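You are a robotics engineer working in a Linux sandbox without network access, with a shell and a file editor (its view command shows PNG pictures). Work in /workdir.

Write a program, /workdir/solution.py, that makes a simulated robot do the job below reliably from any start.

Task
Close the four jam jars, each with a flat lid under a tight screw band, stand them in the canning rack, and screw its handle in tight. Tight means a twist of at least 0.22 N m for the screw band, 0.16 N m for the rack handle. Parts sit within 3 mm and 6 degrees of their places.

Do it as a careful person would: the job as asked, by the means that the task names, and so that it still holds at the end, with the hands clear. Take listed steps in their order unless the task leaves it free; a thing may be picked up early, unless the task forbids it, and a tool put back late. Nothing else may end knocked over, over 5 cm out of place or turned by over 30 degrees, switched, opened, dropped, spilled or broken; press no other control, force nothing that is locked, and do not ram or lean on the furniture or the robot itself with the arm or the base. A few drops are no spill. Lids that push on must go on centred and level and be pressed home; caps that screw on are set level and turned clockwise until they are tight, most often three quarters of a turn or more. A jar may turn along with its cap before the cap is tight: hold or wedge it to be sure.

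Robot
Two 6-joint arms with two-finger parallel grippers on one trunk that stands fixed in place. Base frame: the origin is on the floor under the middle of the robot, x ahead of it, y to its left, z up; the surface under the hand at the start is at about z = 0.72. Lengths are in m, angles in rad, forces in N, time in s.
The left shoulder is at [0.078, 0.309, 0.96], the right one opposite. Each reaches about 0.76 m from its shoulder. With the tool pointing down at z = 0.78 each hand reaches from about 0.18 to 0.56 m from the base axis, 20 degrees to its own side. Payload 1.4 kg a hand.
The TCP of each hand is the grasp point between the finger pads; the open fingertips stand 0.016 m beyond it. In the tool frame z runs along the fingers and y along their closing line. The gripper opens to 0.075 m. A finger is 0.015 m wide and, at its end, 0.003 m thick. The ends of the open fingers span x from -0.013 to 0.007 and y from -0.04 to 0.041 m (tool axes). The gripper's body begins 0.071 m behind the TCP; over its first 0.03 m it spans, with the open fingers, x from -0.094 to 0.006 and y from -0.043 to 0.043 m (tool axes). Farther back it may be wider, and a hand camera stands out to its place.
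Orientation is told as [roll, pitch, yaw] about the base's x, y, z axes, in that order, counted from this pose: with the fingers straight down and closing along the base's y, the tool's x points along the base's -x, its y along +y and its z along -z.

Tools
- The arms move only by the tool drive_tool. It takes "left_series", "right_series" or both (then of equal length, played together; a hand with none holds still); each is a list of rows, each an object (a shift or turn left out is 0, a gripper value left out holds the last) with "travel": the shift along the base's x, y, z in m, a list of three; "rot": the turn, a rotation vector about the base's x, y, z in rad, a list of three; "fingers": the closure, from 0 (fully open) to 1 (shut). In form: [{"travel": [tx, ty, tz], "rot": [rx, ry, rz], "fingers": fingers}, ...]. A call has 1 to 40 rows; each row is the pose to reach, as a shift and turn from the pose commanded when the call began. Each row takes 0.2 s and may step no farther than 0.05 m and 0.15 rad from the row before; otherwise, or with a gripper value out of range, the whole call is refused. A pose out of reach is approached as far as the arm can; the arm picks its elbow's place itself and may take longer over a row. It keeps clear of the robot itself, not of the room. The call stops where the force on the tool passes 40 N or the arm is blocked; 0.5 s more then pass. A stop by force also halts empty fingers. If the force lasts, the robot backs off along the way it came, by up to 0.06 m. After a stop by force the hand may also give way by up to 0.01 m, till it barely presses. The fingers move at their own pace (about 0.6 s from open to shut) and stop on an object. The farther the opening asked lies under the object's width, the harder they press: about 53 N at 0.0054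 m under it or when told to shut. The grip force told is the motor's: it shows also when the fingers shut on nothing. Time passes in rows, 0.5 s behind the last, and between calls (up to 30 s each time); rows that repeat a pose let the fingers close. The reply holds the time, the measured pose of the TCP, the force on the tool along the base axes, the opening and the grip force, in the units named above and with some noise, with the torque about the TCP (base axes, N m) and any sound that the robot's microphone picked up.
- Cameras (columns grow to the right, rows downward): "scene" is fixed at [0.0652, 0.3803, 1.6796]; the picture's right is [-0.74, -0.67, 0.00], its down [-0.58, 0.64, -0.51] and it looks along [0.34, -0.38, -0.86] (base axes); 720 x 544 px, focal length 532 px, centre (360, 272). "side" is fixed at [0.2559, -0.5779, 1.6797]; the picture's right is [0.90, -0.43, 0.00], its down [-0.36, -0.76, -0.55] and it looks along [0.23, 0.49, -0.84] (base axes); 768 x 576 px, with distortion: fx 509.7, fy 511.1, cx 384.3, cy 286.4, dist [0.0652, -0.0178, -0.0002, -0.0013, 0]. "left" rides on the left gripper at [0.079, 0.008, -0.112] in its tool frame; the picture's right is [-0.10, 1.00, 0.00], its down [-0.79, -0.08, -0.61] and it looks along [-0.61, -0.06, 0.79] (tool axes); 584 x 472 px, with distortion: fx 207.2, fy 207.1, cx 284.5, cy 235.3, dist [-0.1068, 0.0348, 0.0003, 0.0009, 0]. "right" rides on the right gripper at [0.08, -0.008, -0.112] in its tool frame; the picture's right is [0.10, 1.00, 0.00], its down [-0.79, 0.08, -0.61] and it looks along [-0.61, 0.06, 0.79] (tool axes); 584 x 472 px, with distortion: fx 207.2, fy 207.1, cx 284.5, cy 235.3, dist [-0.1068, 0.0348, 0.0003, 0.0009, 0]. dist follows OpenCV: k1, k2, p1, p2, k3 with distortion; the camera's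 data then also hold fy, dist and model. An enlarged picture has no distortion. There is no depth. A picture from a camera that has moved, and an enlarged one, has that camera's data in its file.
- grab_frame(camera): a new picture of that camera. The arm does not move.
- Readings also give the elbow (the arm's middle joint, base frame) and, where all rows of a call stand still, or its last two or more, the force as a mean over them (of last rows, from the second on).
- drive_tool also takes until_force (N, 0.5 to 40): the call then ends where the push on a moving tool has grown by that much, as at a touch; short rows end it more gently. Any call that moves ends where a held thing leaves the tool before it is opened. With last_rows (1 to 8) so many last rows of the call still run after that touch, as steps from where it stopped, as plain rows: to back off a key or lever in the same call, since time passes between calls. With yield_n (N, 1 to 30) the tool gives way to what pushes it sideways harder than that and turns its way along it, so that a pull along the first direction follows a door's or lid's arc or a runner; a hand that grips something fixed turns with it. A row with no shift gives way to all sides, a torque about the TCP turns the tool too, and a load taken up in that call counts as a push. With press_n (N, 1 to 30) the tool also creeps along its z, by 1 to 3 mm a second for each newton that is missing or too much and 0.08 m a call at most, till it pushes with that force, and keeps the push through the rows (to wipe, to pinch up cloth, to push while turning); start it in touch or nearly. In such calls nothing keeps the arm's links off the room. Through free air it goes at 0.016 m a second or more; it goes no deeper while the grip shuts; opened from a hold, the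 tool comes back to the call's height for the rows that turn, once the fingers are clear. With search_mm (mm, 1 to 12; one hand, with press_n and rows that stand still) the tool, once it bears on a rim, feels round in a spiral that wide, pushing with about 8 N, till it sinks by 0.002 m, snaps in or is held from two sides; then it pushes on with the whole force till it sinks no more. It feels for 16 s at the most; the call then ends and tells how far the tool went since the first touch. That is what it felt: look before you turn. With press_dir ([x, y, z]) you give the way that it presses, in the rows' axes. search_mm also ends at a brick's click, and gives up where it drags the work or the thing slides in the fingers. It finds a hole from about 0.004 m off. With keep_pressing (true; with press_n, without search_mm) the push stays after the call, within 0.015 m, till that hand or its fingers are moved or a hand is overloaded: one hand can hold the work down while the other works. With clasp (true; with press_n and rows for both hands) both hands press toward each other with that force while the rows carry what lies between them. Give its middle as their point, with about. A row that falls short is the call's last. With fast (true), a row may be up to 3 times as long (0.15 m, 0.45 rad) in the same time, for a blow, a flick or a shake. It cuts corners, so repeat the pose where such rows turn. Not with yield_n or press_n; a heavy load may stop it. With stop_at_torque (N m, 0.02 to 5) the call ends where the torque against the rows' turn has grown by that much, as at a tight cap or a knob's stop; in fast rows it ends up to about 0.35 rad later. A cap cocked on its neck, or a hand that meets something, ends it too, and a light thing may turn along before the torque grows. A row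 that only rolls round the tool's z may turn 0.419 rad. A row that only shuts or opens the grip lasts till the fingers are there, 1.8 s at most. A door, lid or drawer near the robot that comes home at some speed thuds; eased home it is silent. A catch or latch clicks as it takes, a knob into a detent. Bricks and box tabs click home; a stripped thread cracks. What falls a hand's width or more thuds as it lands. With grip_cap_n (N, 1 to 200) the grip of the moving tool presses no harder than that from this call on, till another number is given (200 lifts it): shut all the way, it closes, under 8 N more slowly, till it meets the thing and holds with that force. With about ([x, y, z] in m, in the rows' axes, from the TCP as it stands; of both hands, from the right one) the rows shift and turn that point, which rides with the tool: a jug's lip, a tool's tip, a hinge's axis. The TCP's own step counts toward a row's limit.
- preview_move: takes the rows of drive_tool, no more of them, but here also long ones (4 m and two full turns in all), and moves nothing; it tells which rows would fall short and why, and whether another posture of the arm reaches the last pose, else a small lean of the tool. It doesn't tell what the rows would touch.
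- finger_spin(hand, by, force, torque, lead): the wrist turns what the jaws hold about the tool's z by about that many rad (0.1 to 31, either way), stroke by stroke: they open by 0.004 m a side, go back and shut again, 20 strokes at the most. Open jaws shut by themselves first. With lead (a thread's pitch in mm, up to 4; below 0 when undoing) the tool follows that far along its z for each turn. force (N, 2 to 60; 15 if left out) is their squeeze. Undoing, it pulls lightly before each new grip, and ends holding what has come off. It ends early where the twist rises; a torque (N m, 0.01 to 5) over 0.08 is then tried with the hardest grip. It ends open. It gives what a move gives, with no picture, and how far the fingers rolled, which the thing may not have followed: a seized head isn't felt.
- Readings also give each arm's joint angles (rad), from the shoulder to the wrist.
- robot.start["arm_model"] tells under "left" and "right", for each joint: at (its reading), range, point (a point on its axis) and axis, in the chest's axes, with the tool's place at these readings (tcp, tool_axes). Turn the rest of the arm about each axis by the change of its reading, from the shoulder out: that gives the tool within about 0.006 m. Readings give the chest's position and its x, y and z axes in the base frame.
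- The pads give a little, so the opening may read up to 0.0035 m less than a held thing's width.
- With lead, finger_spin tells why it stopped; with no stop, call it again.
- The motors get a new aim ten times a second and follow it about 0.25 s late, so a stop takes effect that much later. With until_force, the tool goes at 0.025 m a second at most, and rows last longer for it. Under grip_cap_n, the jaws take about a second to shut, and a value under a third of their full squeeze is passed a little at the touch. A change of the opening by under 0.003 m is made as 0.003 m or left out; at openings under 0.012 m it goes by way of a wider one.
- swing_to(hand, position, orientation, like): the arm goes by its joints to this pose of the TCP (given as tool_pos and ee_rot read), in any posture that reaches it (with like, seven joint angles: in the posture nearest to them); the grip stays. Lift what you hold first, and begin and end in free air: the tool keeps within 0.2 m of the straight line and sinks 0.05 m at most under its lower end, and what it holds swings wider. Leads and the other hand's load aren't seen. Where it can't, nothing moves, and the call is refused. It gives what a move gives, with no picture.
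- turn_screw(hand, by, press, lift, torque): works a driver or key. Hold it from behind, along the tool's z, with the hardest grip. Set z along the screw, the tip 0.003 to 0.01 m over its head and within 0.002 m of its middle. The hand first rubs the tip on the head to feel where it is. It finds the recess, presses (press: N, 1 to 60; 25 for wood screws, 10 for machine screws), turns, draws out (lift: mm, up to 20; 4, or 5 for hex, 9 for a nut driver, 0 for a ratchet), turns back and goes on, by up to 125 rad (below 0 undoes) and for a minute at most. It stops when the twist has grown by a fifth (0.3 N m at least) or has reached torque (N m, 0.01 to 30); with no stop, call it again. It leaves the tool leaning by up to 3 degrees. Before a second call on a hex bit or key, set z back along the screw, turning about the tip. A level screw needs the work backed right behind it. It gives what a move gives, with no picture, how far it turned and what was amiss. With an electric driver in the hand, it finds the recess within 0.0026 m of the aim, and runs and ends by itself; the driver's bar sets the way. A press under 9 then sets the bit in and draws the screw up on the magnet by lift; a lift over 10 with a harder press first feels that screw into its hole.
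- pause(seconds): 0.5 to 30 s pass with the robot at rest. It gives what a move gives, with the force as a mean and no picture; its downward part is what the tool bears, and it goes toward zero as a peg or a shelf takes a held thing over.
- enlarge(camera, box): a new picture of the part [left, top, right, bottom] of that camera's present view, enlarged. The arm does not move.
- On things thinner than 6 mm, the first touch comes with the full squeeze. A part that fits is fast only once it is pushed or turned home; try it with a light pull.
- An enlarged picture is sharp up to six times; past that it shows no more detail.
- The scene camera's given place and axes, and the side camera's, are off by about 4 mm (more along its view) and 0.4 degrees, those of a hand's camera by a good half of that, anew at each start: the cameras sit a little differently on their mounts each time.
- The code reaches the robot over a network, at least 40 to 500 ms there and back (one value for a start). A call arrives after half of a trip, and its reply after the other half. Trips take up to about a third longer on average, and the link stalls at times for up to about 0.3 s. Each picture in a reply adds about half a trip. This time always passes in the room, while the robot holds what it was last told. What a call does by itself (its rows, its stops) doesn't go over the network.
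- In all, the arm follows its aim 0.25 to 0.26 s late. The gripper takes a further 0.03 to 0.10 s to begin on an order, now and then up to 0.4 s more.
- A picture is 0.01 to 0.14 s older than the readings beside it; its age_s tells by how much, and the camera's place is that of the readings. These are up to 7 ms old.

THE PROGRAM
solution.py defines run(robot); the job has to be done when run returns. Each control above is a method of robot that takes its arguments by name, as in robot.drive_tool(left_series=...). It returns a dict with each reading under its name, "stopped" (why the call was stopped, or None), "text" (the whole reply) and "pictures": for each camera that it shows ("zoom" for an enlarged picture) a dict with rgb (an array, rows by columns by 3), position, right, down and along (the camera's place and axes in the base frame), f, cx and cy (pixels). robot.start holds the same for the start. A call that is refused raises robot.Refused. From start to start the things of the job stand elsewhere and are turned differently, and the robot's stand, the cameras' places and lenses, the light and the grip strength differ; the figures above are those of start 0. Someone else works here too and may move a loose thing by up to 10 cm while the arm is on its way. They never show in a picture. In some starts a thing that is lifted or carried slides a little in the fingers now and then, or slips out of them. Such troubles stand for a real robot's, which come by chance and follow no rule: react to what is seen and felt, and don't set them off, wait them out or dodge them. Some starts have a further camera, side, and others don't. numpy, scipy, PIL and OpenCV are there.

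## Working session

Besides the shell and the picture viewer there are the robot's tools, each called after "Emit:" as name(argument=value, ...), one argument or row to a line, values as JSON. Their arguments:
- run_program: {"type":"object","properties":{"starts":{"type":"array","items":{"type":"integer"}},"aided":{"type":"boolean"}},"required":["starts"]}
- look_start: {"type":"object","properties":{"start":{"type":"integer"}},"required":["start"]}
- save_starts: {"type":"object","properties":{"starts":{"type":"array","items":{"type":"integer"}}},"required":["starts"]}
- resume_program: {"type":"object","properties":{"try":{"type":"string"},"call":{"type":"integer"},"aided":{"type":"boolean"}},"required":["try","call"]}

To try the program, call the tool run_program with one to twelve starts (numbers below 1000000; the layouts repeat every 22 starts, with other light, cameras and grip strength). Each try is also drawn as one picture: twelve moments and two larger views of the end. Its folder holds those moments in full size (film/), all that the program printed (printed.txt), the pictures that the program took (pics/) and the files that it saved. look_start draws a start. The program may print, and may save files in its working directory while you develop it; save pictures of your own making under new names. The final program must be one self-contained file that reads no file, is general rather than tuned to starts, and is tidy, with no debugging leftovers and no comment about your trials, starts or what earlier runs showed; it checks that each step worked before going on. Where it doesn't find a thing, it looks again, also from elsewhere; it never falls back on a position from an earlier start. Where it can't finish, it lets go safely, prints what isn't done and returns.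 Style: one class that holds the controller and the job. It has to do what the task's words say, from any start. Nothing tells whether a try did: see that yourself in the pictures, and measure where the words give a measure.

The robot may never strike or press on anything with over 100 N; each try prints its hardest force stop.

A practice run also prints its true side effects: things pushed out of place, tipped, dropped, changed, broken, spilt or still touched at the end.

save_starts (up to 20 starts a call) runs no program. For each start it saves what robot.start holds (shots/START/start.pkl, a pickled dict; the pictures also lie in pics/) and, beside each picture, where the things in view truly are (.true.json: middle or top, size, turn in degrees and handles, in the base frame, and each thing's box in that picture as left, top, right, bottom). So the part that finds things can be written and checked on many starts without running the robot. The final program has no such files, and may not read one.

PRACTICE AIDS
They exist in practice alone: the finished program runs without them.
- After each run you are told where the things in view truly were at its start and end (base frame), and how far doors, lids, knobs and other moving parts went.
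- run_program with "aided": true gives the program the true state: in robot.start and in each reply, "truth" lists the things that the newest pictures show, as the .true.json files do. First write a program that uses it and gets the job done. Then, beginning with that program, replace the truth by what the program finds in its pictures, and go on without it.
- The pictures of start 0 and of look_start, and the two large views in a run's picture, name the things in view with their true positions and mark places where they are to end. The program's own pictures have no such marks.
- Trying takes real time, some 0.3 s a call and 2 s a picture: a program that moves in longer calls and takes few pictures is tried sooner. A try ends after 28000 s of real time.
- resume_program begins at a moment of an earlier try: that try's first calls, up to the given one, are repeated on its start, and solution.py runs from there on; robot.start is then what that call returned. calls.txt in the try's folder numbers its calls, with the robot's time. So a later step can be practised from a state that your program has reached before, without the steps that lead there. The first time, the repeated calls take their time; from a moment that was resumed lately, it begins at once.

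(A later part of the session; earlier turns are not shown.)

```bash
cd /workdir && cat src/e_z_find.py src/f_ctl.py src/g_cal.py src/h_plan.py
```

```text
# ---------------------------------------------------------------- finding things

AREA, CELL = np.array([[0.16, -0.74], [0.88, 0.54]]), 0.003
# how a thing is looked for: its kind and stage, how far along its axis its blob lies, the steps in colour that
# make the blob, as (inner radius, outer radius, cue), and its ways to rest, as (least and most height, same for tilt)
Form = namedtuple("Form", "kind stage height steps rests")
RING = [(0.014, 0.024, cue(light=-1.5)), (0.024, 0.036, STEEL), (0.012, 0.036, STEEL)]
DISC = [(0.016, 0.032, 1.2 * BRASS), (0.008, 0.032, 1.2 * BRASS)]
CAP = [(0.014, 0.025, BRASS), (0.024, 0.036, STEEL)]
RED = [(0.014, 0.042, cue(red=1.2, light=-0.4))]
STANDING = [(0.753, 0.757, 0, 0), (0.769, 0.769, 0, 0)]
LYING = [(0.748, 0.748, 1.55, 1.59), (0.764, 0.764, 1.55, 1.59), (0.747, 0.77, 0.2, 1.9)]
FORMS = [Form("jar", BANDED, 0.037, CAP, STANDING), Form("jar", BANDED, 0.0, RED, LYING),
         Form("jar", LIDDED, 0.035, DISC, STANDING), Form("jar", BARE, 0.0, RED, STANDING + LYING),
         Form("band", BARE, 0.007, RING,
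              [(0.727, 0.727, 0, 0), (0.743, 0.743, 0, 0), (0.73, 0.75, 0.1, 0.6), (0.785, 0.797, 0, 0.5)]),
         Form("lid", BARE, 0.0, DISC,
              [(0.722, 0.722, 0, 0), (0.738, 0.747, 0, 0), (0.725, 0.749, 0, 0.6), (0.785, 0.79, 0, 0.2)]),
         Form("handle", BARE, 0.038, [(0.007, 0.024, KNOB)],
              [(0.73, 0.752, 1.35, 1.55), (0.73, 0.752, 1.2, 1.85), (0.784, 0.79, 0, 0)])]


def leads(form, view):
    """Places where the view shows a blob of this form, with their strengths."""
    x, y = np.meshgrid(*(np.arange(a, b, CELL) for a, b in AREA.T), indexing="ij")
    places = np.stack([x, y, form.rests[0][1] + 0.008 + form.height * (form.rests[0][3] == 0) + 0 * x], -1)
    pixels = view.project(places)[0]
    features = np.where(view.shows(pixels)[..., None], view.read(view.features, pixels), np.nan)
    strength = np.zeros(x.shape, np.float32)
    for inner, outer, colour in form.steps:
        level = (features @ colour[:4]).astype(np.float32)
        for way in heading(AROUND[::3])[:, :2]:
            inside, outside = (np.roll(level, np.round(-r * way / CELL).astype(int), (0, 1)) for r in (inner, outer))
            strength += np.nan_to_num(np.clip(inside - outside, -0.3, 1)) / (16 * len(form.steps))
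    strength = np.pad(strength[15:-15, 15:-15], 15)
    peaks = (strength > 0.3) & (strength >= cv2.dilate(strength, np.ones((13, 13))))
    return list(zip(strength[peaks], places[peaks]))


def resting_poses(form, rest, place, eye, spread):
    """Poses in one way of resting in which the blob of a form would be seen near a place."""
    random, (low, high, least, most) = np.random.default_rng(0), rest
    count = 500 if most else 150
    turns = rot(random.uniform(least, most, (count, 1)) * heading(random.uniform(0, 2 * np.pi, count)))
    blob, sight = turns[:, :, 2] * form.height, (place - eye) / (place - eye)[2]
    places = place + sight * (random.uniform(low, high, count) + blob[:, 2] - place[2])[:, None] - blob
    return places + random.uniform(-spread, spread, places.shape) * [1, 1, 0], turns


def best_views(views, place, count=3):
    """The views that show a place largest, each from another standpoint."""
    chosen, round_it = [], place + 0.02 * SIDES
    for view in sorted(views, key=lambda view: dist(view.eye, place) / view.f / unit(view.eye - place)[2]):
        if view.shows(view.project(round_it)[0]).sum() > 2 and all(dist(view.eye, v.eye) > 0.02 for v in chosen):
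            chosen.append(view)
    return chosen[:count]


def unrest(thing, known):
    """How far a thing would hang in the air, or stick in the table or in what is known."""
    corners = carry(thing.pose, thing.corners())
    gap = np.min([corners[:, 2] - TABLE_Z, *(other.distance(corners) for other in known)])
    return max(gap - (0.012 if thing.kind == "lid" else 0.004), -0.004 - gap, 0)


def explain(form, views, known, place, eye, spread):
    """The thing of this form that best explains a blob, as (plainness, thing)."""
    options = []
    for low, high, least, most in form.rests:
        places, turns = resting_poses(form, (low, high, least, most), place, eye, spread)
        thing = Thing(form.kind, frame(places[0], turns[0]), form.stage)
        slack = [0.01, 0.01, 0.0005 + (high - low) / 10, *[1e-4 + 0.05 * bool(most)] * 3]
        thing.pose, plainness = thing.match(places, turns, views, slack, 0.004, 3 if most else 1)
        options.append((plainness - 0.15 * (most - least > 0.1) - 60 * unrest(thing, known), thing))
    return max(options, key=first)


def find(form, views, known, most):
    """What looks like this form at its most telling blobs, as (plainness, thing)."""
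    found, tried = [], []
    blobs = [(strength, place, view.eye) for view in views for strength, place in leads(form, view)]
    for _, place, eye in sorted(blobs, key=first, reverse=True):
        if len(found) == most or any(dist(np.cross(unit(place - eye), other - place)) < 0.024 for other in tried):
            continue
        showing = best_views(views, place)
        if showing:
            best = explain(form, showing, known, place, eye, 0.4 * form.steps[0][1])
            tried.append(place)
            if best[0] > 0.6 and (best[0] < 1.5 or not best[1].upright):
                place = carry(best[1].pose, form.height * UP)
                best = max(best, explain(form, best_views(views, place) or showing, known, place, eye, 0.002), key=first)
            if best[0] > 1.2:
                tried.append(carry(best[1].pose, form.height * UP))
            found.append(best)
    return found


def find_board(views, side):
    guess = frame([0.55, 0.3 * side, BOARD_Z - BOARD_HALF[2]], np.eye(3))
    poses = scatter(guess, [0.13, 0.25, 0, 0, 0, 0.7], 5000)
    return Thing("board", search(BOARD, *poses, views, [0.03, 0.03, 1e-4, 1e-4, 1e-4, 0.2], 0.012, 6)[0])


# ---------------------------------------------------------------- the controller and the job

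class Trouble(Exception):
    """A step did not work."""


class Canner:
    """Drives the robot and does the job."""

    def __init__(self, robot):
        self.robot = robot
        self.arms = [Arm("left", 1), Arm("right", -1)]
        self.cameras = robot.start["pictures"]
        self.scene = camera_pose(self.cameras["scene"])
        self.rack = Thing("rack", np.eye(4))
        self.things, self.lost = [self.rack], []
        self.random, self.troubles = np.random.default_rng(0), 0
        for arm in self.arms:
            arm.read(robot.start)
            arm.command = arm.joints
            arm.eye = inverse(arm.forward(arm.joints)) @ camera_pose(self.cameras[arm.name])

    # ---- moving

    def call(self, control, **arguments):
        reply = getattr(self.robot, control)(**arguments)
        for arm in self.arms:
            arm.read(reply)
        return reply

    def drive(self, arm, path, pace=1.0, gap=None, push=0.0, twist=0.0, **options):
        """Takes the arm through these joint angles while it pushes and twists; tells why if it was stopped."""
        path = np.array([arm.joints, *path])
        path = np.vstack([np.linspace(a, b, 9)[1:] for a, b in zip(path, path[1:])])
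        before, leads, bends = arm.joints, arm.leads(path), arm.bends(path, push, twist)
        aims = self.steps(arm, np.vstack([arm.command, path + leads + bends]), pace)
        aims = np.vstack([aims, aims[-1], aims[-1] - CREEPING * leads[-1]])
        stopped = None
        while len(aims) > 1 and not stopped:
            poses = arm.forward(aims[:41])
            turns = rotvec(poses[1:, :3, :3] @ poses[0, :3, :3].T)
            count = int(np.cumprod(np.linalg.norm(turns, axis=1) < 2.8).sum())
            rows = [{"travel": (pose - poses[0])[:3, 3].tolist(), "rot": turn.tolist()}
                    for pose, turn in zip(poses[1:count + 1], turns)]
            if gap is not None:
                rows[0]["fingers"] = closure(gap)
            reply = self.call("drive_tool", **{arm.name + "_series": rows}, **options)
            stopped = reply["stopped"] or ("out of reach" in reply["text"] and "the hand fell short of its pose")
            aims = aims[count:]
        if stopped:
            arm.command, arm.bend, arm.unsure = arm.joints, np.zeros(6), np.full(6, 0.2)
            return stopped
        arm.command, arm.bend = aims[-1], bends[-1]
        if not arm.bend.any():
            lead = (1 - CREEPING) * np.sign(leads[-1]) * JOINT_DRAG
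            arm.trim(np.abs(arm.joints - before) > 3 * JOINT_DRAG, lead)
        return None

    @staticmethod
    def steps(arm, path, pace):
        """Joint angles along a path, evenly spread so that each step is one row."""
        poses = arm.forward(path)
        shift = np.linalg.norm(np.diff(poses[:, :3, 3], axis=0), axis=1) / 0.04
        turn = np.linalg.norm(rotvec(poses[1:, :3, :3] @ poses[:-1, :3, :3].transpose(0, 2, 1)), axis=1) / 0.12
        swing = np.abs(np.diff(path, axis=0)).max(1) / 0.15
        gone = np.r_[0, np.cumsum(np.max([shift, turn, swing], 0) / pace + 1e-9)]
        easing = np.array([left for left in (0.6, 0.3, 0.1, 0.0) if left < 0.7 * gone[-1]])
        marks = np.r_[np.linspace(0, gone[-1] - easing[0], int(np.ceil(gone[-1])) + 1), gone[-1] - easing[1:]]
        return np.column_stack([np.interp(marks, gone, joint) for joint in path.T])

    @staticmethod
    def line(arm, start, end):
        """Joint angles that take the hand straight from one pose to another."""
        turn = rotvec(end[:3, :3] @ start[:3, :3].T)
        count = 1 + int(max(dist(start[:3, 3], end[:3, 3]) / 0.01, dist(turn) / 0.1))
        share = np.linspace(0, 1, count + 1)[1:, None]
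        return arm.joints_for(frame(start[:3, 3] + share * (end - start)[:3, 3], rot(share * turn) @ start[:3, :3]))

    def move(self, arm, path, pace=1.0, **options):
        stopped = self.drive(arm, path, pace, **options)
        if stopped:
            raise Trouble(stopped)

    def glide(self, arm, pose, pace=0.4, **options):
        self.move(arm, self.line(arm, arm.pose, pose), pace, **options)

    def settle(self, arm, pose, point, within):
        """Brings a point of the hand to where it would be at the pose, within so much along x, y and z."""
        goal = carry(pose, point)
        for _ in range(8):
            miss = (goal - carry(arm.pose, point)) / within
            if dist(miss) < 1:
                return
            places = arm.pose_at(arm.joints + 1e-4 * np.eye(7, 6)) @ np.r_[point, 1]
            slopes = (places[:3, :3] - places[6, :3]) / 1e-4 / within
            for used in ([0], [2], [0, 2], [0, 1, 2]):
                step = np.zeros(6)
                step[used] = np.linalg.solve(slopes[used] @ slopes[used].T + 2e3 * np.eye(len(used)),
                                             slopes[used] @ miss)
                if dist(miss - step[:3] @ slopes) < 0.6:
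                    break
            step += np.abs(np.sign(step)) * arm.play + np.sign(step) * JOINT_PLAY
            self.move(arm, [arm.joints + step])

    def fingers(self, arm, gap, force=200):
        self.call("drive_tool", **{arm.name + "_series": [{"fingers": closure(gap)}] * 3}, grip_cap_n=force)

    # ---- looking

    def look(self, source, place, size, bare=False):
        """An enlarged picture, so high round a place, from an arm's camera or with None from the scene's."""
        name, pose, told = "scene", self.scene, camera_pose(self.cameras["scene"])
        if source:
            name, pose = source.name, source.pose @ source.mount() @ source.eye
            told = source.forward(source.joints) @ source.eye
        lens, local = self.cameras[name], carry(inverse(pose), place)
        if local[2] < 0.4 * dist(local):
            raise Trouble(f"the {name} camera faces away")
        flat = local[:2] / local[2]
        k1, k2 = lens.get("dist", (0, 0))[:2]
        pixel = [lens["cx"], lens["cy"]] + lens["f"] * flat * (1 + k1 * flat @ flat + k2 * (flat @ flat) ** 2)
        full = np.array(lens["rgb"].shape[1::-1], float)
        half = full / full[1] * np.clip(lens["f"] * size / 2 / dist(local), 30, full[1] / 2)
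        pixel = np.clip(pixel, half, full - half)
        picture = self.robot.enlarge(camera=name, box=[*pixel - half, *pixel + half])["pictures"]["zoom"]
        hulls = [hull for arm in self.arms for hull in arm.hulls()[:3 if arm is source else None] if not bare]
        return View(picture, pose @ inverse(told) @ camera_pose(picture)).without(hulls)

    # ---- calibrating

    def park(self, arm):
        """Takes the hand up and out to its own side."""
        bearing = 1.2 * arm.side
        rest = frame(arm.shoulder + 0.27 * heading(bearing) - 0.01 * UP, hand_turn(bearing, 0.0))
        if dist(arm.pose[:3, 3], rest[:3, 3]) > 0.03:
            self.travel(arm, rest)

    def find_rack(self, least):
        """Finds the rack with the scene's camera; gives its pose as that tells it."""
        middle = frame([0.52, -0.05, RACK_Z], np.eye(3))
        view = self.look(None, middle[:3, 3], 0.7)
        level = np.array([0.02, 0.02, 1e-4, 1e-4, 1e-4, 1e-4])
        pose, _ = search(PLATE, *scatter(middle, [0.22, 0.28, 0, 0, 0, 0], 4000), [view], level, 0.012, 6)
        view = self.look(None, pose[:3, 3], 0.25)
        pose, _ = search(PLATE, *scatter(pose, [0.01, 0.01, 0, 0, 0, 0], 200), [view], level)
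        poses = scatter(pose, [0.002, 0.002, 0, 0, 0, np.pi / 4], 3000)
        pose, score = search(HOLES, *poses, [view], [0.01, 0.01, 0.005, 0.006, 0.006, 0.05], 0.002)
        if score < least:
            raise Trouble("the rack isn't seen")
        self.rack.pose = frame(np.r_[pose[:2, 3], RACK_Z], align(pose[:3, 2], UP) @ pose[:3, :3])
        return pose

    def prepare(self):
        """Sets the scene's camera and then the arms right by the rack."""
        seen = self.find_rack(0.45)
        self.scene = self.rack.pose @ inverse(seen) @ self.scene
        for arm in self.arms:
            arm.ready = arm.ready or self.calibrate(arm)
            if not arm.ready:
                raise Trouble(f"the {arm.name} hand's camera doesn't find the rack")

    def stations(self, arm, place, count):
        """Poses high over the work, unlike each other, from which the hand's camera sees a place."""
        low, high = [-0.15, 0.24, 0.89, -0.1, -1.6, -0.9], [0.85, 0.6, 0.98, 0.75, 1.6, 0.9]
        aside, reach, height, tilt, spin, skew = self.random.uniform(low, high, (20000, 6)).T
        bearing = arm.bearing(place) + arm.side * aside
        places = arm.shoulder * [1, 1, 0] + reach[:, None] * heading(bearing) + height[:, None] * UP
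        poses = frame(places, hand_turn(bearing + skew, tilt, spin - skew))
        joints, cameras = arm.joints_for(poses), poses @ arm.eye
        x, y, depth = np.einsum("ni,nij->jn", place - cameras[:, :3, 3], cameras[:, :3, :3])
        away = np.sqrt(x ** 2 + y ** 2 + depth ** 2)
        good = ((arm.room(joints) > 0.2) & (arm.body_room(joints) > 0.02) & (0.3 < places[:, 0])
                & (places[:, 0] < 0.56) & (away < 0.38)
                & (arm.side * places[:, 1] > -0.08) & (np.abs(x) < 0.85 * depth) & (-0.8 * depth < y)
                & (y < np.where(np.abs(x) < 0.6 * depth, -0.2, 0.2) * depth)
                & (cameras[:, 2, 3] - place[2] > 0.6 * away))
        if not good.any():
            return []
        poses, joints = poses[good], joints[good] * [3, 2, 2, 1.5, 1.5, 1]
        chosen = [int(np.argmin(np.linalg.norm(joints - joints.mean(0), axis=1)))]
        while len(chosen) < count:
            chosen.append(int(np.argmax(np.linalg.norm(joints[:, None] - joints[chosen], axis=-1).min(1))))
        return poses[chosen]

    def calibrate(self, arm):
        """Learns where the hand truly is, from the rack and the fingertips as its camera sees them."""
        arm.sightings, fingertips = [], []
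        for station in self.stations(arm, self.rack.place, 12):
            self.travel(arm, station)
            here = arm.pose @ arm.mount()
            if len(fingertips) < 3:
                view = self.look(arm, arm.pose[:3, 3], 0.1, bare=True)
                view.pose = inverse(here) @ view.pose
                fingertips.append(view)
            doubt = (0.035, 0.12, 0.12) if len(arm.sightings) < 3 else (0.015, 0.04, 0.04)
            pose, score = fit_rack([self.look(arm, self.rack.place, 0.25)], self.rack.pose, *doubt)
            if score > 0.55:
                arm.sightings.append((arm.joints + arm.play, inverse(here) @ pose, self.rack.pose))
                misses = arm.calibrate()
                if misses.max() > 4:
                    del arm.sightings[int(np.argmax(misses))]
            if len(arm.sightings) >= 8:
                break
        slack = np.array([0.007, 0.004, 0.007, 0.001, 0.001, 0.001])
        tips, _ = search(finger_outline(arm.gap), *scatter(np.eye(4), slack, 300), fingertips, slack, 0.002)
        arm.usual[12:15], arm.doubt[12:15] = -tips[:3, 3], 0.0007
        self.park(arm)
        return len(arm.sightings) >= 6 and arm.calibrate().max() < 4

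    # ---- travelling

    def other(self, arm):
        return self.arms[arm is self.arms[0]]

    def obstacles(self, *left_out):
        """What a hand has to keep clear of."""
        left_out += tuple(arm.held for arm in self.arms)
        return [thing for thing in self.things if thing not in left_out]

    def bulk(self, arm, gap=None):
        """Balls that fill the hand and outline what it holds."""
        balls = hand_balls(max(arm.gap, gap or 0))
        if not arm.held:
            return balls
        corners = carry(arm.grip, arm.held.corners())
        return np.vstack([balls, np.c_[corners, np.full(len(corners), 0.001)]])

    def travel(self, arm, goal, gap=None):
        """Takes the hand and what it holds to a pose, over everything that lies between."""
        start, balls, things = arm.pose, self.bulk(arm, gap), [*self.obstacles(), self.other(arm)]
        closest = min(arm.body_room(arm.joints), 0) - 0.005
        for detour in (0.0, 0.06, 0.12):
            for level in np.arange(min(start[2, 3], goal[2, 3]), 1.05, 0.012):
                up, down = (self.climb(arm, pose, level) for pose in (start, goal))
                if up is None or down is None:
                    break
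                halfway = arm.joints_for(shifted(arm.pose_at((up[-1] + down[-1]) / 2), [detour, 0, 0]))
                across = np.vstack([np.linspace(up[-1], halfway, 25), np.linspace(halfway, down[-1], 25)])
                if (clearance(arm.pose_at(across), balls, things).min() > 0.014
                        and arm.body_room(across).min() > closest and arm.room(halfway) > 0):
                    return self.move(arm, [*up, halfway, *down[::-1]], 0.6 if arm.held else 1.0, gap=gap)
        raise Trouble("there is no free way")

    def climb(self, arm, pose, level):
        """Joint angles from a pose up to a level, if there is a way; the hand draws in where it has to."""
        rise = max(level - pose[2, 3], 0)
        for inward in (0.0, 0.3, 0.8):
            top = shifted(pose, rise * (UP - inward * heading(arm.bearing(pose[:3, 3]))))
            path = np.vstack([arm.joints_for(pose), self.line(arm, pose, top)])
            if arm.room(path[-1]) > 0.02 or not rise:
                return path
        return None

    def rise(self, arm, height):
        path = self.climb(arm, arm.pose, arm.place[2] + height)
        if path is not None:
            self.move(arm, path, 0.4)
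```

```bash
cd /workdir && cat src/h_see.py src/i_pick.py
```

```text
    # ---- keeping track of the things

    def parts(self, kind):
        return [thing for thing in self.things if thing.kind == kind]

    def pose_of(self, thing):
        return next((arm.pose @ arm.grip for arm in self.arms if arm.held is thing), thing.pose)

    def unhidden(self, view, subject=None):
        """A view without the known things that may stand before a subject; with none, without them all."""
        depth = np.inf if subject in (None, self.rack) else dist(view.eye, self.pose_of(subject)[:3, 3])
        before = [thing for thing in self.things if thing is not subject and thing.kind not in ("board", "rack")
                  and dist(view.eye, self.pose_of(thing)[:3, 3]) < depth]
        return view.without(carry(self.pose_of(thing), hull) for thing in before for hull in thing.hulls())

    def look_at(self, thing, source):
        size = {"rack": 0.25, "handle": 0.16}.get(thing.kind, 0.12)
        return self.unhidden(self.look(source, self.pose_of(thing)[:3, 3], size), thing)

    def lose(self, thing):
        if thing is not self.rack:
            self.things.remove(thing)
            self.lost.append(thing)

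    def sight(self, thing, arm):
        """Finds a thing's exact pose with the hand's camera."""
        for again in (False, True):
            if again:
                self.rise(arm, 0.025)
            if thing.locate([self.look_at(thing, arm)]):
                return
        self.lose(thing)
        raise Trouble(f"the {thing.kind} isn't where it should be")

    def check_grip(self, arm):
        """Sees how the thing lies in the fingers."""
        if abs(arm.gap - arm.pinch.width) > 0.004:
            raise Trouble(f"the {arm.held.kind} has slipped")
        view = self.look_at(arm.held, arm)
        view.pose = inverse(arm.pose) @ view.pose
        slack = np.array([0.004, 0.001, 0.004, 0.005, 0.02, 0.005])
        grip, plainness = arm.held.match(*scatter(arm.grip, slack, 200), [view], slack, 0.002)
        if plainness < 1.5:
            slid = arm.held.match(*scatter(arm.grip, slack * [3, 1, 3, 1, 20, 1], 1500), [view], slack)
            grip, plainness = slid if slid[1] > plainness + 0.3 else (grip, plainness)
        if plainness > 1:
            arm.grip = frame(grip[:3, 3], align(arm.grip[:3, 2], grip[:3, 2]) @ arm.grip[:3, :3])

    def missing(self, kind):
        """How many things of a kind are neither known nor on a jar."""
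        used = sum(jar.stage >= {"lid": LIDDED, "band": BANDED}.get(kind, np.inf) for jar in self.parts("jar"))
        return (1 if kind == "handle" else 4) - used - len(self.parts(kind))

    def confirm(self, thing, views):
        """Tells whether a thing may still be about where it was; one that has shifted is followed."""
        showing, probe = best_views([self.unhidden(view, thing) for view in views], thing.place), copy(thing)
        covered = thing.kind == "jar" and any(dist(part.place, thing.place + BAND_START * UP) < 0.02
                                              for part in self.parts("lid") + self.parts("band"))
        if covered or not showing:
            return True
        if not probe.locate(showing):
            return False
        if dist(probe.place, thing.place) > 0.008 or thing is self.rack:
            thing.pose = probe.pose
        return True

    def seek(self, kind, views, least):
        """Adds to what is known the missing things of a kind that the views show so plainly."""
        lost = [thing for thing in self.lost if thing.kind == kind]
        stage = max([BARE] + [thing.stage + (kind == "jar") for thing in lost])
        views = [self.unhidden(view) for view in views]
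        found = [item for form in FORMS if form.kind == kind and form.stage <= stage
                 for item in find(form, views, self.obstacles(), self.missing(kind) + 3)]
        for plainness, thing in sorted(found, key=lambda item: -item[0] - 0.3 * item[1].stage):
            apart = all(dist(thing.place, other.place) > 0.04 for other in self.parts(kind))
            if plainness > least and apart and self.missing(kind) > 0:
                self.things.append(thing)
                thing.cap = BAND_START if thing.stage == BANDED else LID_SEAT
                if lost:
                    was = min(lost, key=lambda old: dist(old.place, thing.place) + 0.1 * abs(old.stage - thing.stage))
                    lost.remove(was)
                    self.lost.remove(was)
                    if was.stage == thing.stage == BANDED:
                        thing.cap, thing.screwed, thing.tight = was.cap, was.screwed, was.tight

    def glance(self, arm, place):
        """Wide pictures of a place from two standpoints of the hand's camera."""
        views = []
        for station in self.stations(arm, place, 3)[::2]:
            self.travel(arm, station)
            views.append(self.look(arm, place, 0.42))
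        self.park(arm)
        return views

    def survey(self):
        """Checks that everything is where it is thought to be, and looks for what is not."""
        views = [self.look(None, np.array([0.5, y, BOARD_Z]), 0.5) for y in (-0.42, -0.1, 0.22)]
        self.things = [thing for thing in self.things if thing.kind != "board"]
        self.things += [find_board(views, side) for side in (1, -1)]
        for kind in LOOSE[::-1]:
            for thing in self.parts(kind):
                if thing in self.obstacles() and not self.confirm(thing, views):
                    self.lose(thing)
        if not self.confirm(self.rack, views):
            self.find_rack(0.2)
        for attempt, least in enumerate((1.3, 1.15, 1.0)):
            if not any(self.missing(kind) > 0 for kind in LOOSE):
                return
            places = [thing.place for thing in self.lost[-2:] if not attempt]
            for place in places or [board.place - [0.12 * attempt, 0, 0] for board in self.parts("board")]:
                free = [arm for arm in self.arms if not arm.held] or self.arms
                views += self.glance(min(free, key=lambda arm: dist(arm.shoulder, place)), place)
            for kind in LOOSE:
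                if self.missing(kind) > 0 and (kind == "jar" or attempt == 2 or not self.missing("jar")):
                    self.seek(kind, views, least)

    # ---- planning

    def ease(self, arm, poses, gap, things):
        """How easily the hand takes each pose and leaves it again: 1 is freely, under 0 not at all."""
        flat = poses.reshape(-1, 4, 4)
        ease, balls = np.full(len(flat), 1.1), hand_balls(gap)
        for rise in (0.0, 0.05, 0.02):
            able = np.flatnonzero(ease > 0)
            stops = frame(flat[able, :3, 3] + way_out(flat[able]) * rise, flat[able, :3, :3])
            joints = arm.joints_for(stops)
            room = arm.room(joints)
            ease[able] = np.min([ease[able], (room - 0.06) / 0.4, 1 + 0.1 * room], 0)
            keep = ease[able] > 0
            if not keep.any():
                break
            free = clearance(stops[keep], balls, things) + 0.001
            ease[able[keep]] = np.min([ease[able[keep]], free / 0.01, arm.body_room(joints[keep]) / 0.015], 0)
        return ease.reshape(poses.shape[:-2])

    def comfort(self, arm, thing, pose, *left_out):
        """How well each grip suits a thing at a pose: the easier and the more upright the better."""
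        hands = pose @ grips(thing.pinch)
        ease = self.ease(arm, hands, thing.pinch.gap, self.obstacles(thing, *left_out))
        lean, roll = np.arccos(-hands[..., 2, 2].clip(-1, 1)), np.abs(hands[..., 2, 1])
        return np.where(ease > 0, ease - 0.6 * lean - roll, -np.inf)

    def free_spots(self, thing):
        """Places on the table before the robot, and how far each is from everything else."""
        x, y = np.meshgrid(np.arange(0.29, 0.39, 0.02), np.arange(-0.46, 0.29, 0.02))
        places = np.stack([x, y, TABLE_Z + 0.01 + 0 * x], -1).reshape(-1, 3)
        free = np.min([other.distance(places) + 0.03 * (other.kind in ("board", "rack"))
                       for other in self.things if other is not thing], 0)
        return places * [1, 1, 0], free

    def rests(self, thing):
        """Poses in which a thing can be put down on the way, to be taken anew."""
        places, free = self.free_spots(thing)
        merit = np.minimum(free, 0.12) - 0.3 * np.abs(places[:, 0] - 0.33)
        spots = [places[np.argmax(merit - 0.4 * np.abs(places[:, 1] - y))] for y in (-0.3, -0.15, 0.0, 0.15, 0.3)]
        return [frame(spot + (TABLE_Z + height) * UP, rot(tilt * heading(bearing)))
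                for spot in spots for height, tilt in RESTING[thing.kind]
                for bearing in (AROUND[::6] if tilt else AROUND[:1])]

    def route(self, thing, goal, *left_out, stops=0):
        """How best to take a thing to a goal with so many stops: (merit, arm, pose of the hand, first stop)."""
        best, vias = (-np.inf, None, None, None), self.rests(thing) if stops else []
        ahead = {arm: self.comfort(arm, thing, goal, *left_out).max(1) for arm in self.arms}
        ends = [(goal, ahead, np.inf)]
        resting = [{arm: self.comfort(arm, thing, via).max(1) for arm in self.arms} for via in vias]
        for _ in range(stops):
            ends = [(via, here, max(min(np.minimum(here[arm], there[arm]).max(), onward)
                                    for _, there, onward in ends for arm in self.arms))
                    for via, here in zip(vias, resting)]
        for arm in self.arms:
            taking = self.comfort(arm, thing, thing.pose)
            for end, there, onward in ends:
                legs = np.array(np.broadcast_arrays(taking, there[arm][:, None], min(onward, 1.1)))
                merit = legs.min(0) + 0.2 * legs.sum(0) + self.random.normal(0, 0.03 * self.troubles, taking.shape)
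                if merit.max() > best[0]:
                    hand = thing.pose @ grips(thing.pinch)[np.unravel_index(np.argmax(merit), merit.shape)]
                    best = (merit.max(), arm, hand, end)
        return best

    # ---- picking and placing

    def fetch(self, things, goal, *left_out):
        """Picks up the handiest of some things for a goal and gives the arm; None if it was only relayed."""
        for arm in self.arms:
            if arm.held in things:
                return arm
        for stops in range(3):
            plans = [(*self.route(thing, goal, *left_out, stops=stops), thing) for thing in things]
            merit, arm, hand, end, thing = max(plans, key=lambda plan: plan[0])
            if merit > -np.inf:
                self.take(arm, thing, hand)
                return self.put(arm, end) if stops else arm
        raise Trouble(f"no {things[0].kind} is within reach")

    def take(self, arm, thing, hand):
        """Looks at a thing from close by and picks it up."""
        self.park(self.other(arm))
        self.stow(arm)
        self.travel(arm, shifted(hand, 0.04 * way_out(hand)), thing.pinch.gap)
        expected, pinch = thing.pose, thing.pinch
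        self.sight(thing, arm)
        if dist(thing.place, expected[:3, 3]) > 0.008 or between(thing.axis, expected[:3, 2]) > 0.15:
            raise Trouble(f"the {thing.kind} isn't where it was")
        self.grasp(arm, thing, thing.pose @ inverse(expected) @ hand, pinch)

    def grasp(self, arm, thing, hand, pinch):
        self.glide(arm, hand, 0.25)
        self.settle(arm, hand, (0, 0, pinch.depth), (0.0015, 0.0015, 0.0015))
        self.fingers(arm, 0, pinch.force)
        if abs(arm.gap - pinch.width) > 0.004:
            raise Trouble(f"the fingers missed the {thing.kind}")
        arm.held, arm.pinch, arm.grip = thing, pinch, centred(inverse(arm.pose) @ thing.pose)

    def bring(self, arm, goal, rise, target=None):
        """Holds what is in the hand so far over a goal, which lies on the target if one is given."""
        hands = spun(goal, AROUND) @ inverse(arm.grip)
        ease = self.ease(arm, hands, arm.pinch.gap, self.obstacles(target))
        if ease.max() <= 0:
            raise Trouble(f"no room to put the {arm.held.kind}")
        best = np.argmax(np.where(ease > 0, ease - np.abs(hands[:, 2, 1]) - 0.6 * hands[:, 2, 2], -np.inf))
        goal = spun(goal, AROUND[best])
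        aside = -0.02 * hands[best, :3, 0] * [1, 1, 0] * (target is not None and target.kind == "jar")
        self.travel(arm, shifted(hands[best], aside + (rise + 0.025) * UP))
        self.check_grip(arm)
        if target:
            before = target.pose
            self.sight(target, arm)
            if dist(target.place, before[:3, 3]) > 0.012:
                raise Trouble(f"the {target.kind} isn't where it was")
            goal = target.pose @ inverse(before) @ goal
        over = shifted(goal, rise * UP) @ inverse(arm.grip)
        midway = shifted(over, 0.012 * UP)
        self.move(arm, [*self.line(arm, arm.pose, midway), *self.line(arm, midway, over)], 0.2)
        if target:
            self.centre(arm, shifted(goal, rise * UP))
        return goal

    def centre(self, arm, goal):
        self.settle(arm, goal @ inverse(arm.grip), carry(arm.grip, arm.held.foot), (0.0005, 0.0005, 0.0015))

    def put(self, arm, goal):
        """Sets what the hand holds down on the table."""
        goal = self.bring(arm, goal, 0.004)
        self.glide(arm, shifted(goal, -0.001 * UP) @ inverse(arm.grip), 0.1)
        thing = self.release(arm)
        thing.pose = frame(np.r_[thing.place[:2], goal[2, 3]], goal[:3, :3])
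        self.sight(thing, arm)

    def stow(self, arm):
        """Frees the hand of what it holds, in whichever way that can be put down."""
        if arm.held:
            self.put(arm, max(self.rests(arm.held), key=lambda rest: rest[2, 2] + 9 * self.ease(
                arm, spun(rest, AROUND) @ inverse(arm.grip), arm.pinch.gap, self.obstacles()).max().clip(-1, 0.3)))

    def insert(self, arm, goal, rise, sink, pecks=7):
        """Lowers what the hand holds so far from over a goal; where it lands on a rim, it tries a little aside."""
        for aside in PECKS[:pecks]:
            over = shifted(goal, aside + rise * UP)
            if aside.any():
                self.glide(arm, over @ inverse(arm.grip), 0.1)
                self.centre(arm, over)
            self.glide(arm, shifted(over, -(sink + 0.005) * UP) @ inverse(arm.grip), 0.1)
            if (arm.pose @ arm.grip)[2, 3] < over[2, 3] - sink:
                return shifted(goal, aside)
            self.glide(arm, over @ inverse(arm.grip), 0.1)
        raise Trouble(f"the {arm.held.kind} doesn't go in")

    def relax(self, arm):
        if arm.bend.any():
            self.move(arm, [arm.joints], 0.5)

    def release(self, arm, gap=None):
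        """Opens the fingers and takes the hand up and away; gives what it held."""
        self.relax(arm)
        thing, arm.held = arm.held, None
        thing.pose = arm.pose @ arm.grip
        self.fingers(arm, gap or arm.pinch.gap)
        self.glide(arm, shifted(arm.pose, 0.035 * way_out(arm.pose)))
        return thing

    # ---- screwing

    def strokes(self, arm, thing):
        """The best pose to take an upright thing in for a clockwise stroke, and how long that stroke is."""
        hands = thing.pose @ grips(thing.pinch._replace(tilt=0.8))
        ease = self.ease(arm, hands, thing.pinch.gap, self.obstacles(thing))
        ahead = np.minimum.accumulate([np.roll(ease, k, 1) for k in range(26)])
        steps = np.sum(ahead > 0, 0) - 1
        merit = steps + 0.1 * ahead.clip(0).sum(0) - 15 * np.arccos(-hands[..., 2, 2].clip(-1, 1))
        best = np.unravel_index(np.argmax(np.where(steps > 0, merit, -np.inf)), merit.shape)
        return hands[best], max(steps[best], 0) * STEP

    def regrip(self, arm, thing):
        """Takes an upright thing, turned back as far as the arm allows; gives the stroke that is free."""
        if arm.held:
            self.release(arm)
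        hand, stroke = self.strokes(arm, thing)
        if not stroke:
            raise Trouble(f"no room to turn the {thing.kind}")
        self.take(arm, thing, hand)
        return stroke

    def turn(self, arm, seat, by, push, **options):
        """Turns what the hand holds clockwise about an upright axis; tells if the twist stopped it."""
        self.move(arm, [arm.joints], 0.5, push=push)
        start = arm.pose @ arm.grip
        start = frame(np.r_[seat[:2], start[2, 3]], align(start[:3, 2], UP) @ start[:3, :3])
        path = arm.joints_for(spun(start, np.linspace(0, -by, 2 + int(abs(by) / 0.1))) @ inverse(arm.grip))
        path = path[np.cumprod((arm.room(path) > 0.05) & (arm.body_room(path) > -0.005)) > 0]
        stopped = self.drive(arm, path, 0.8, push=push, **options) if len(path) else None
        if stopped and "torque grew" not in stopped:
            raise Trouble(stopped)
        return bool(stopped)

    def meeting(self, arm):
        """Poses for the hand that holds a jar by its band and for the other one to hold its glass."""
        helper, count = self.other(arm), 40000
        low, high = [0.3, -0.2, 0.81, -0.4, -0.4, 0, 0, 1.4], [0.42, 0.2, 0.95, 0.4, 0.4, 6.3, 6.3, 1.75]
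        *place, pitch, roll, spin, around, tilt = np.random.default_rng(0).uniform(low, high, (count, 8)).T
        jars = frame(np.transpose(place), euler("XYZ", pitch, roll, spin))
        turns = hand_turn(around, np.where(np.arange(count) % 2, tilt, -tilt))
        sides = jars @ frame(-0.008 * UP - turns @ [-0.001, 0, 0.003], turns)
        stops = [(helper, sides), (arm, jars @ inverse(arm.grip)), (arm, spun(jars, -0.5) @ inverse(arm.grip)),
                 (helper, sides @ frame(-0.06 * UP, np.eye(3)))]
        able, ease = np.arange(count), np.ones(count)
        for hand, poses in stops:
            ease[able] = np.minimum(ease[able], (hand.room(hand.joints_for(poses[able])) - 0.1) / 0.25)
            able = able[ease[able] > 0]
        for hand, poses in stops:
            free = clearance(poses[able], self.bulk(hand), self.obstacles())
            free = np.minimum(free, hand.body_room(hand.joints_for(poses[able])))
            ease[able] = np.minimum(ease[able], (free - 0.01) / 0.015)
        for _, poses in stops[1:3]:
            free = clearance(arm.pose @ inverse(poses[able]) @ sides[able], hand_balls(OPEN), [arm], floor=-1.0)
            ease[able] = np.minimum(ease[able], (free - 0.008) / 0.012)
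        merit = np.where(ease > 0, ease - 6 * jars[:, 2, 3] - 0.8 * np.hypot(pitch, roll), -np.inf)
        best = int(np.argmax(merit))
        if ease[best] <= 0:
            raise Trouble("no room for both hands")
        return stops[1][1][best], sides[best]

    def strain(self, arm, twist, push=0.0):
        """Twists what the hand holds until it turns no more; gives the twist that the wrist then bears."""
        for _ in range(14):
            before = arm.pose
            self.move(arm, [arm.joints], 0.3, push=push, twist=twist)
            axis = (arm.pose @ arm.grip)[:3, 2]
            if abs(rotvec(arm.pose[:3, :3] @ before[:3, :3].T) @ axis) < 0.005 or arm.room(arm.joints) < 0.15:
                break
        return float(arm.torque @ axis)
```

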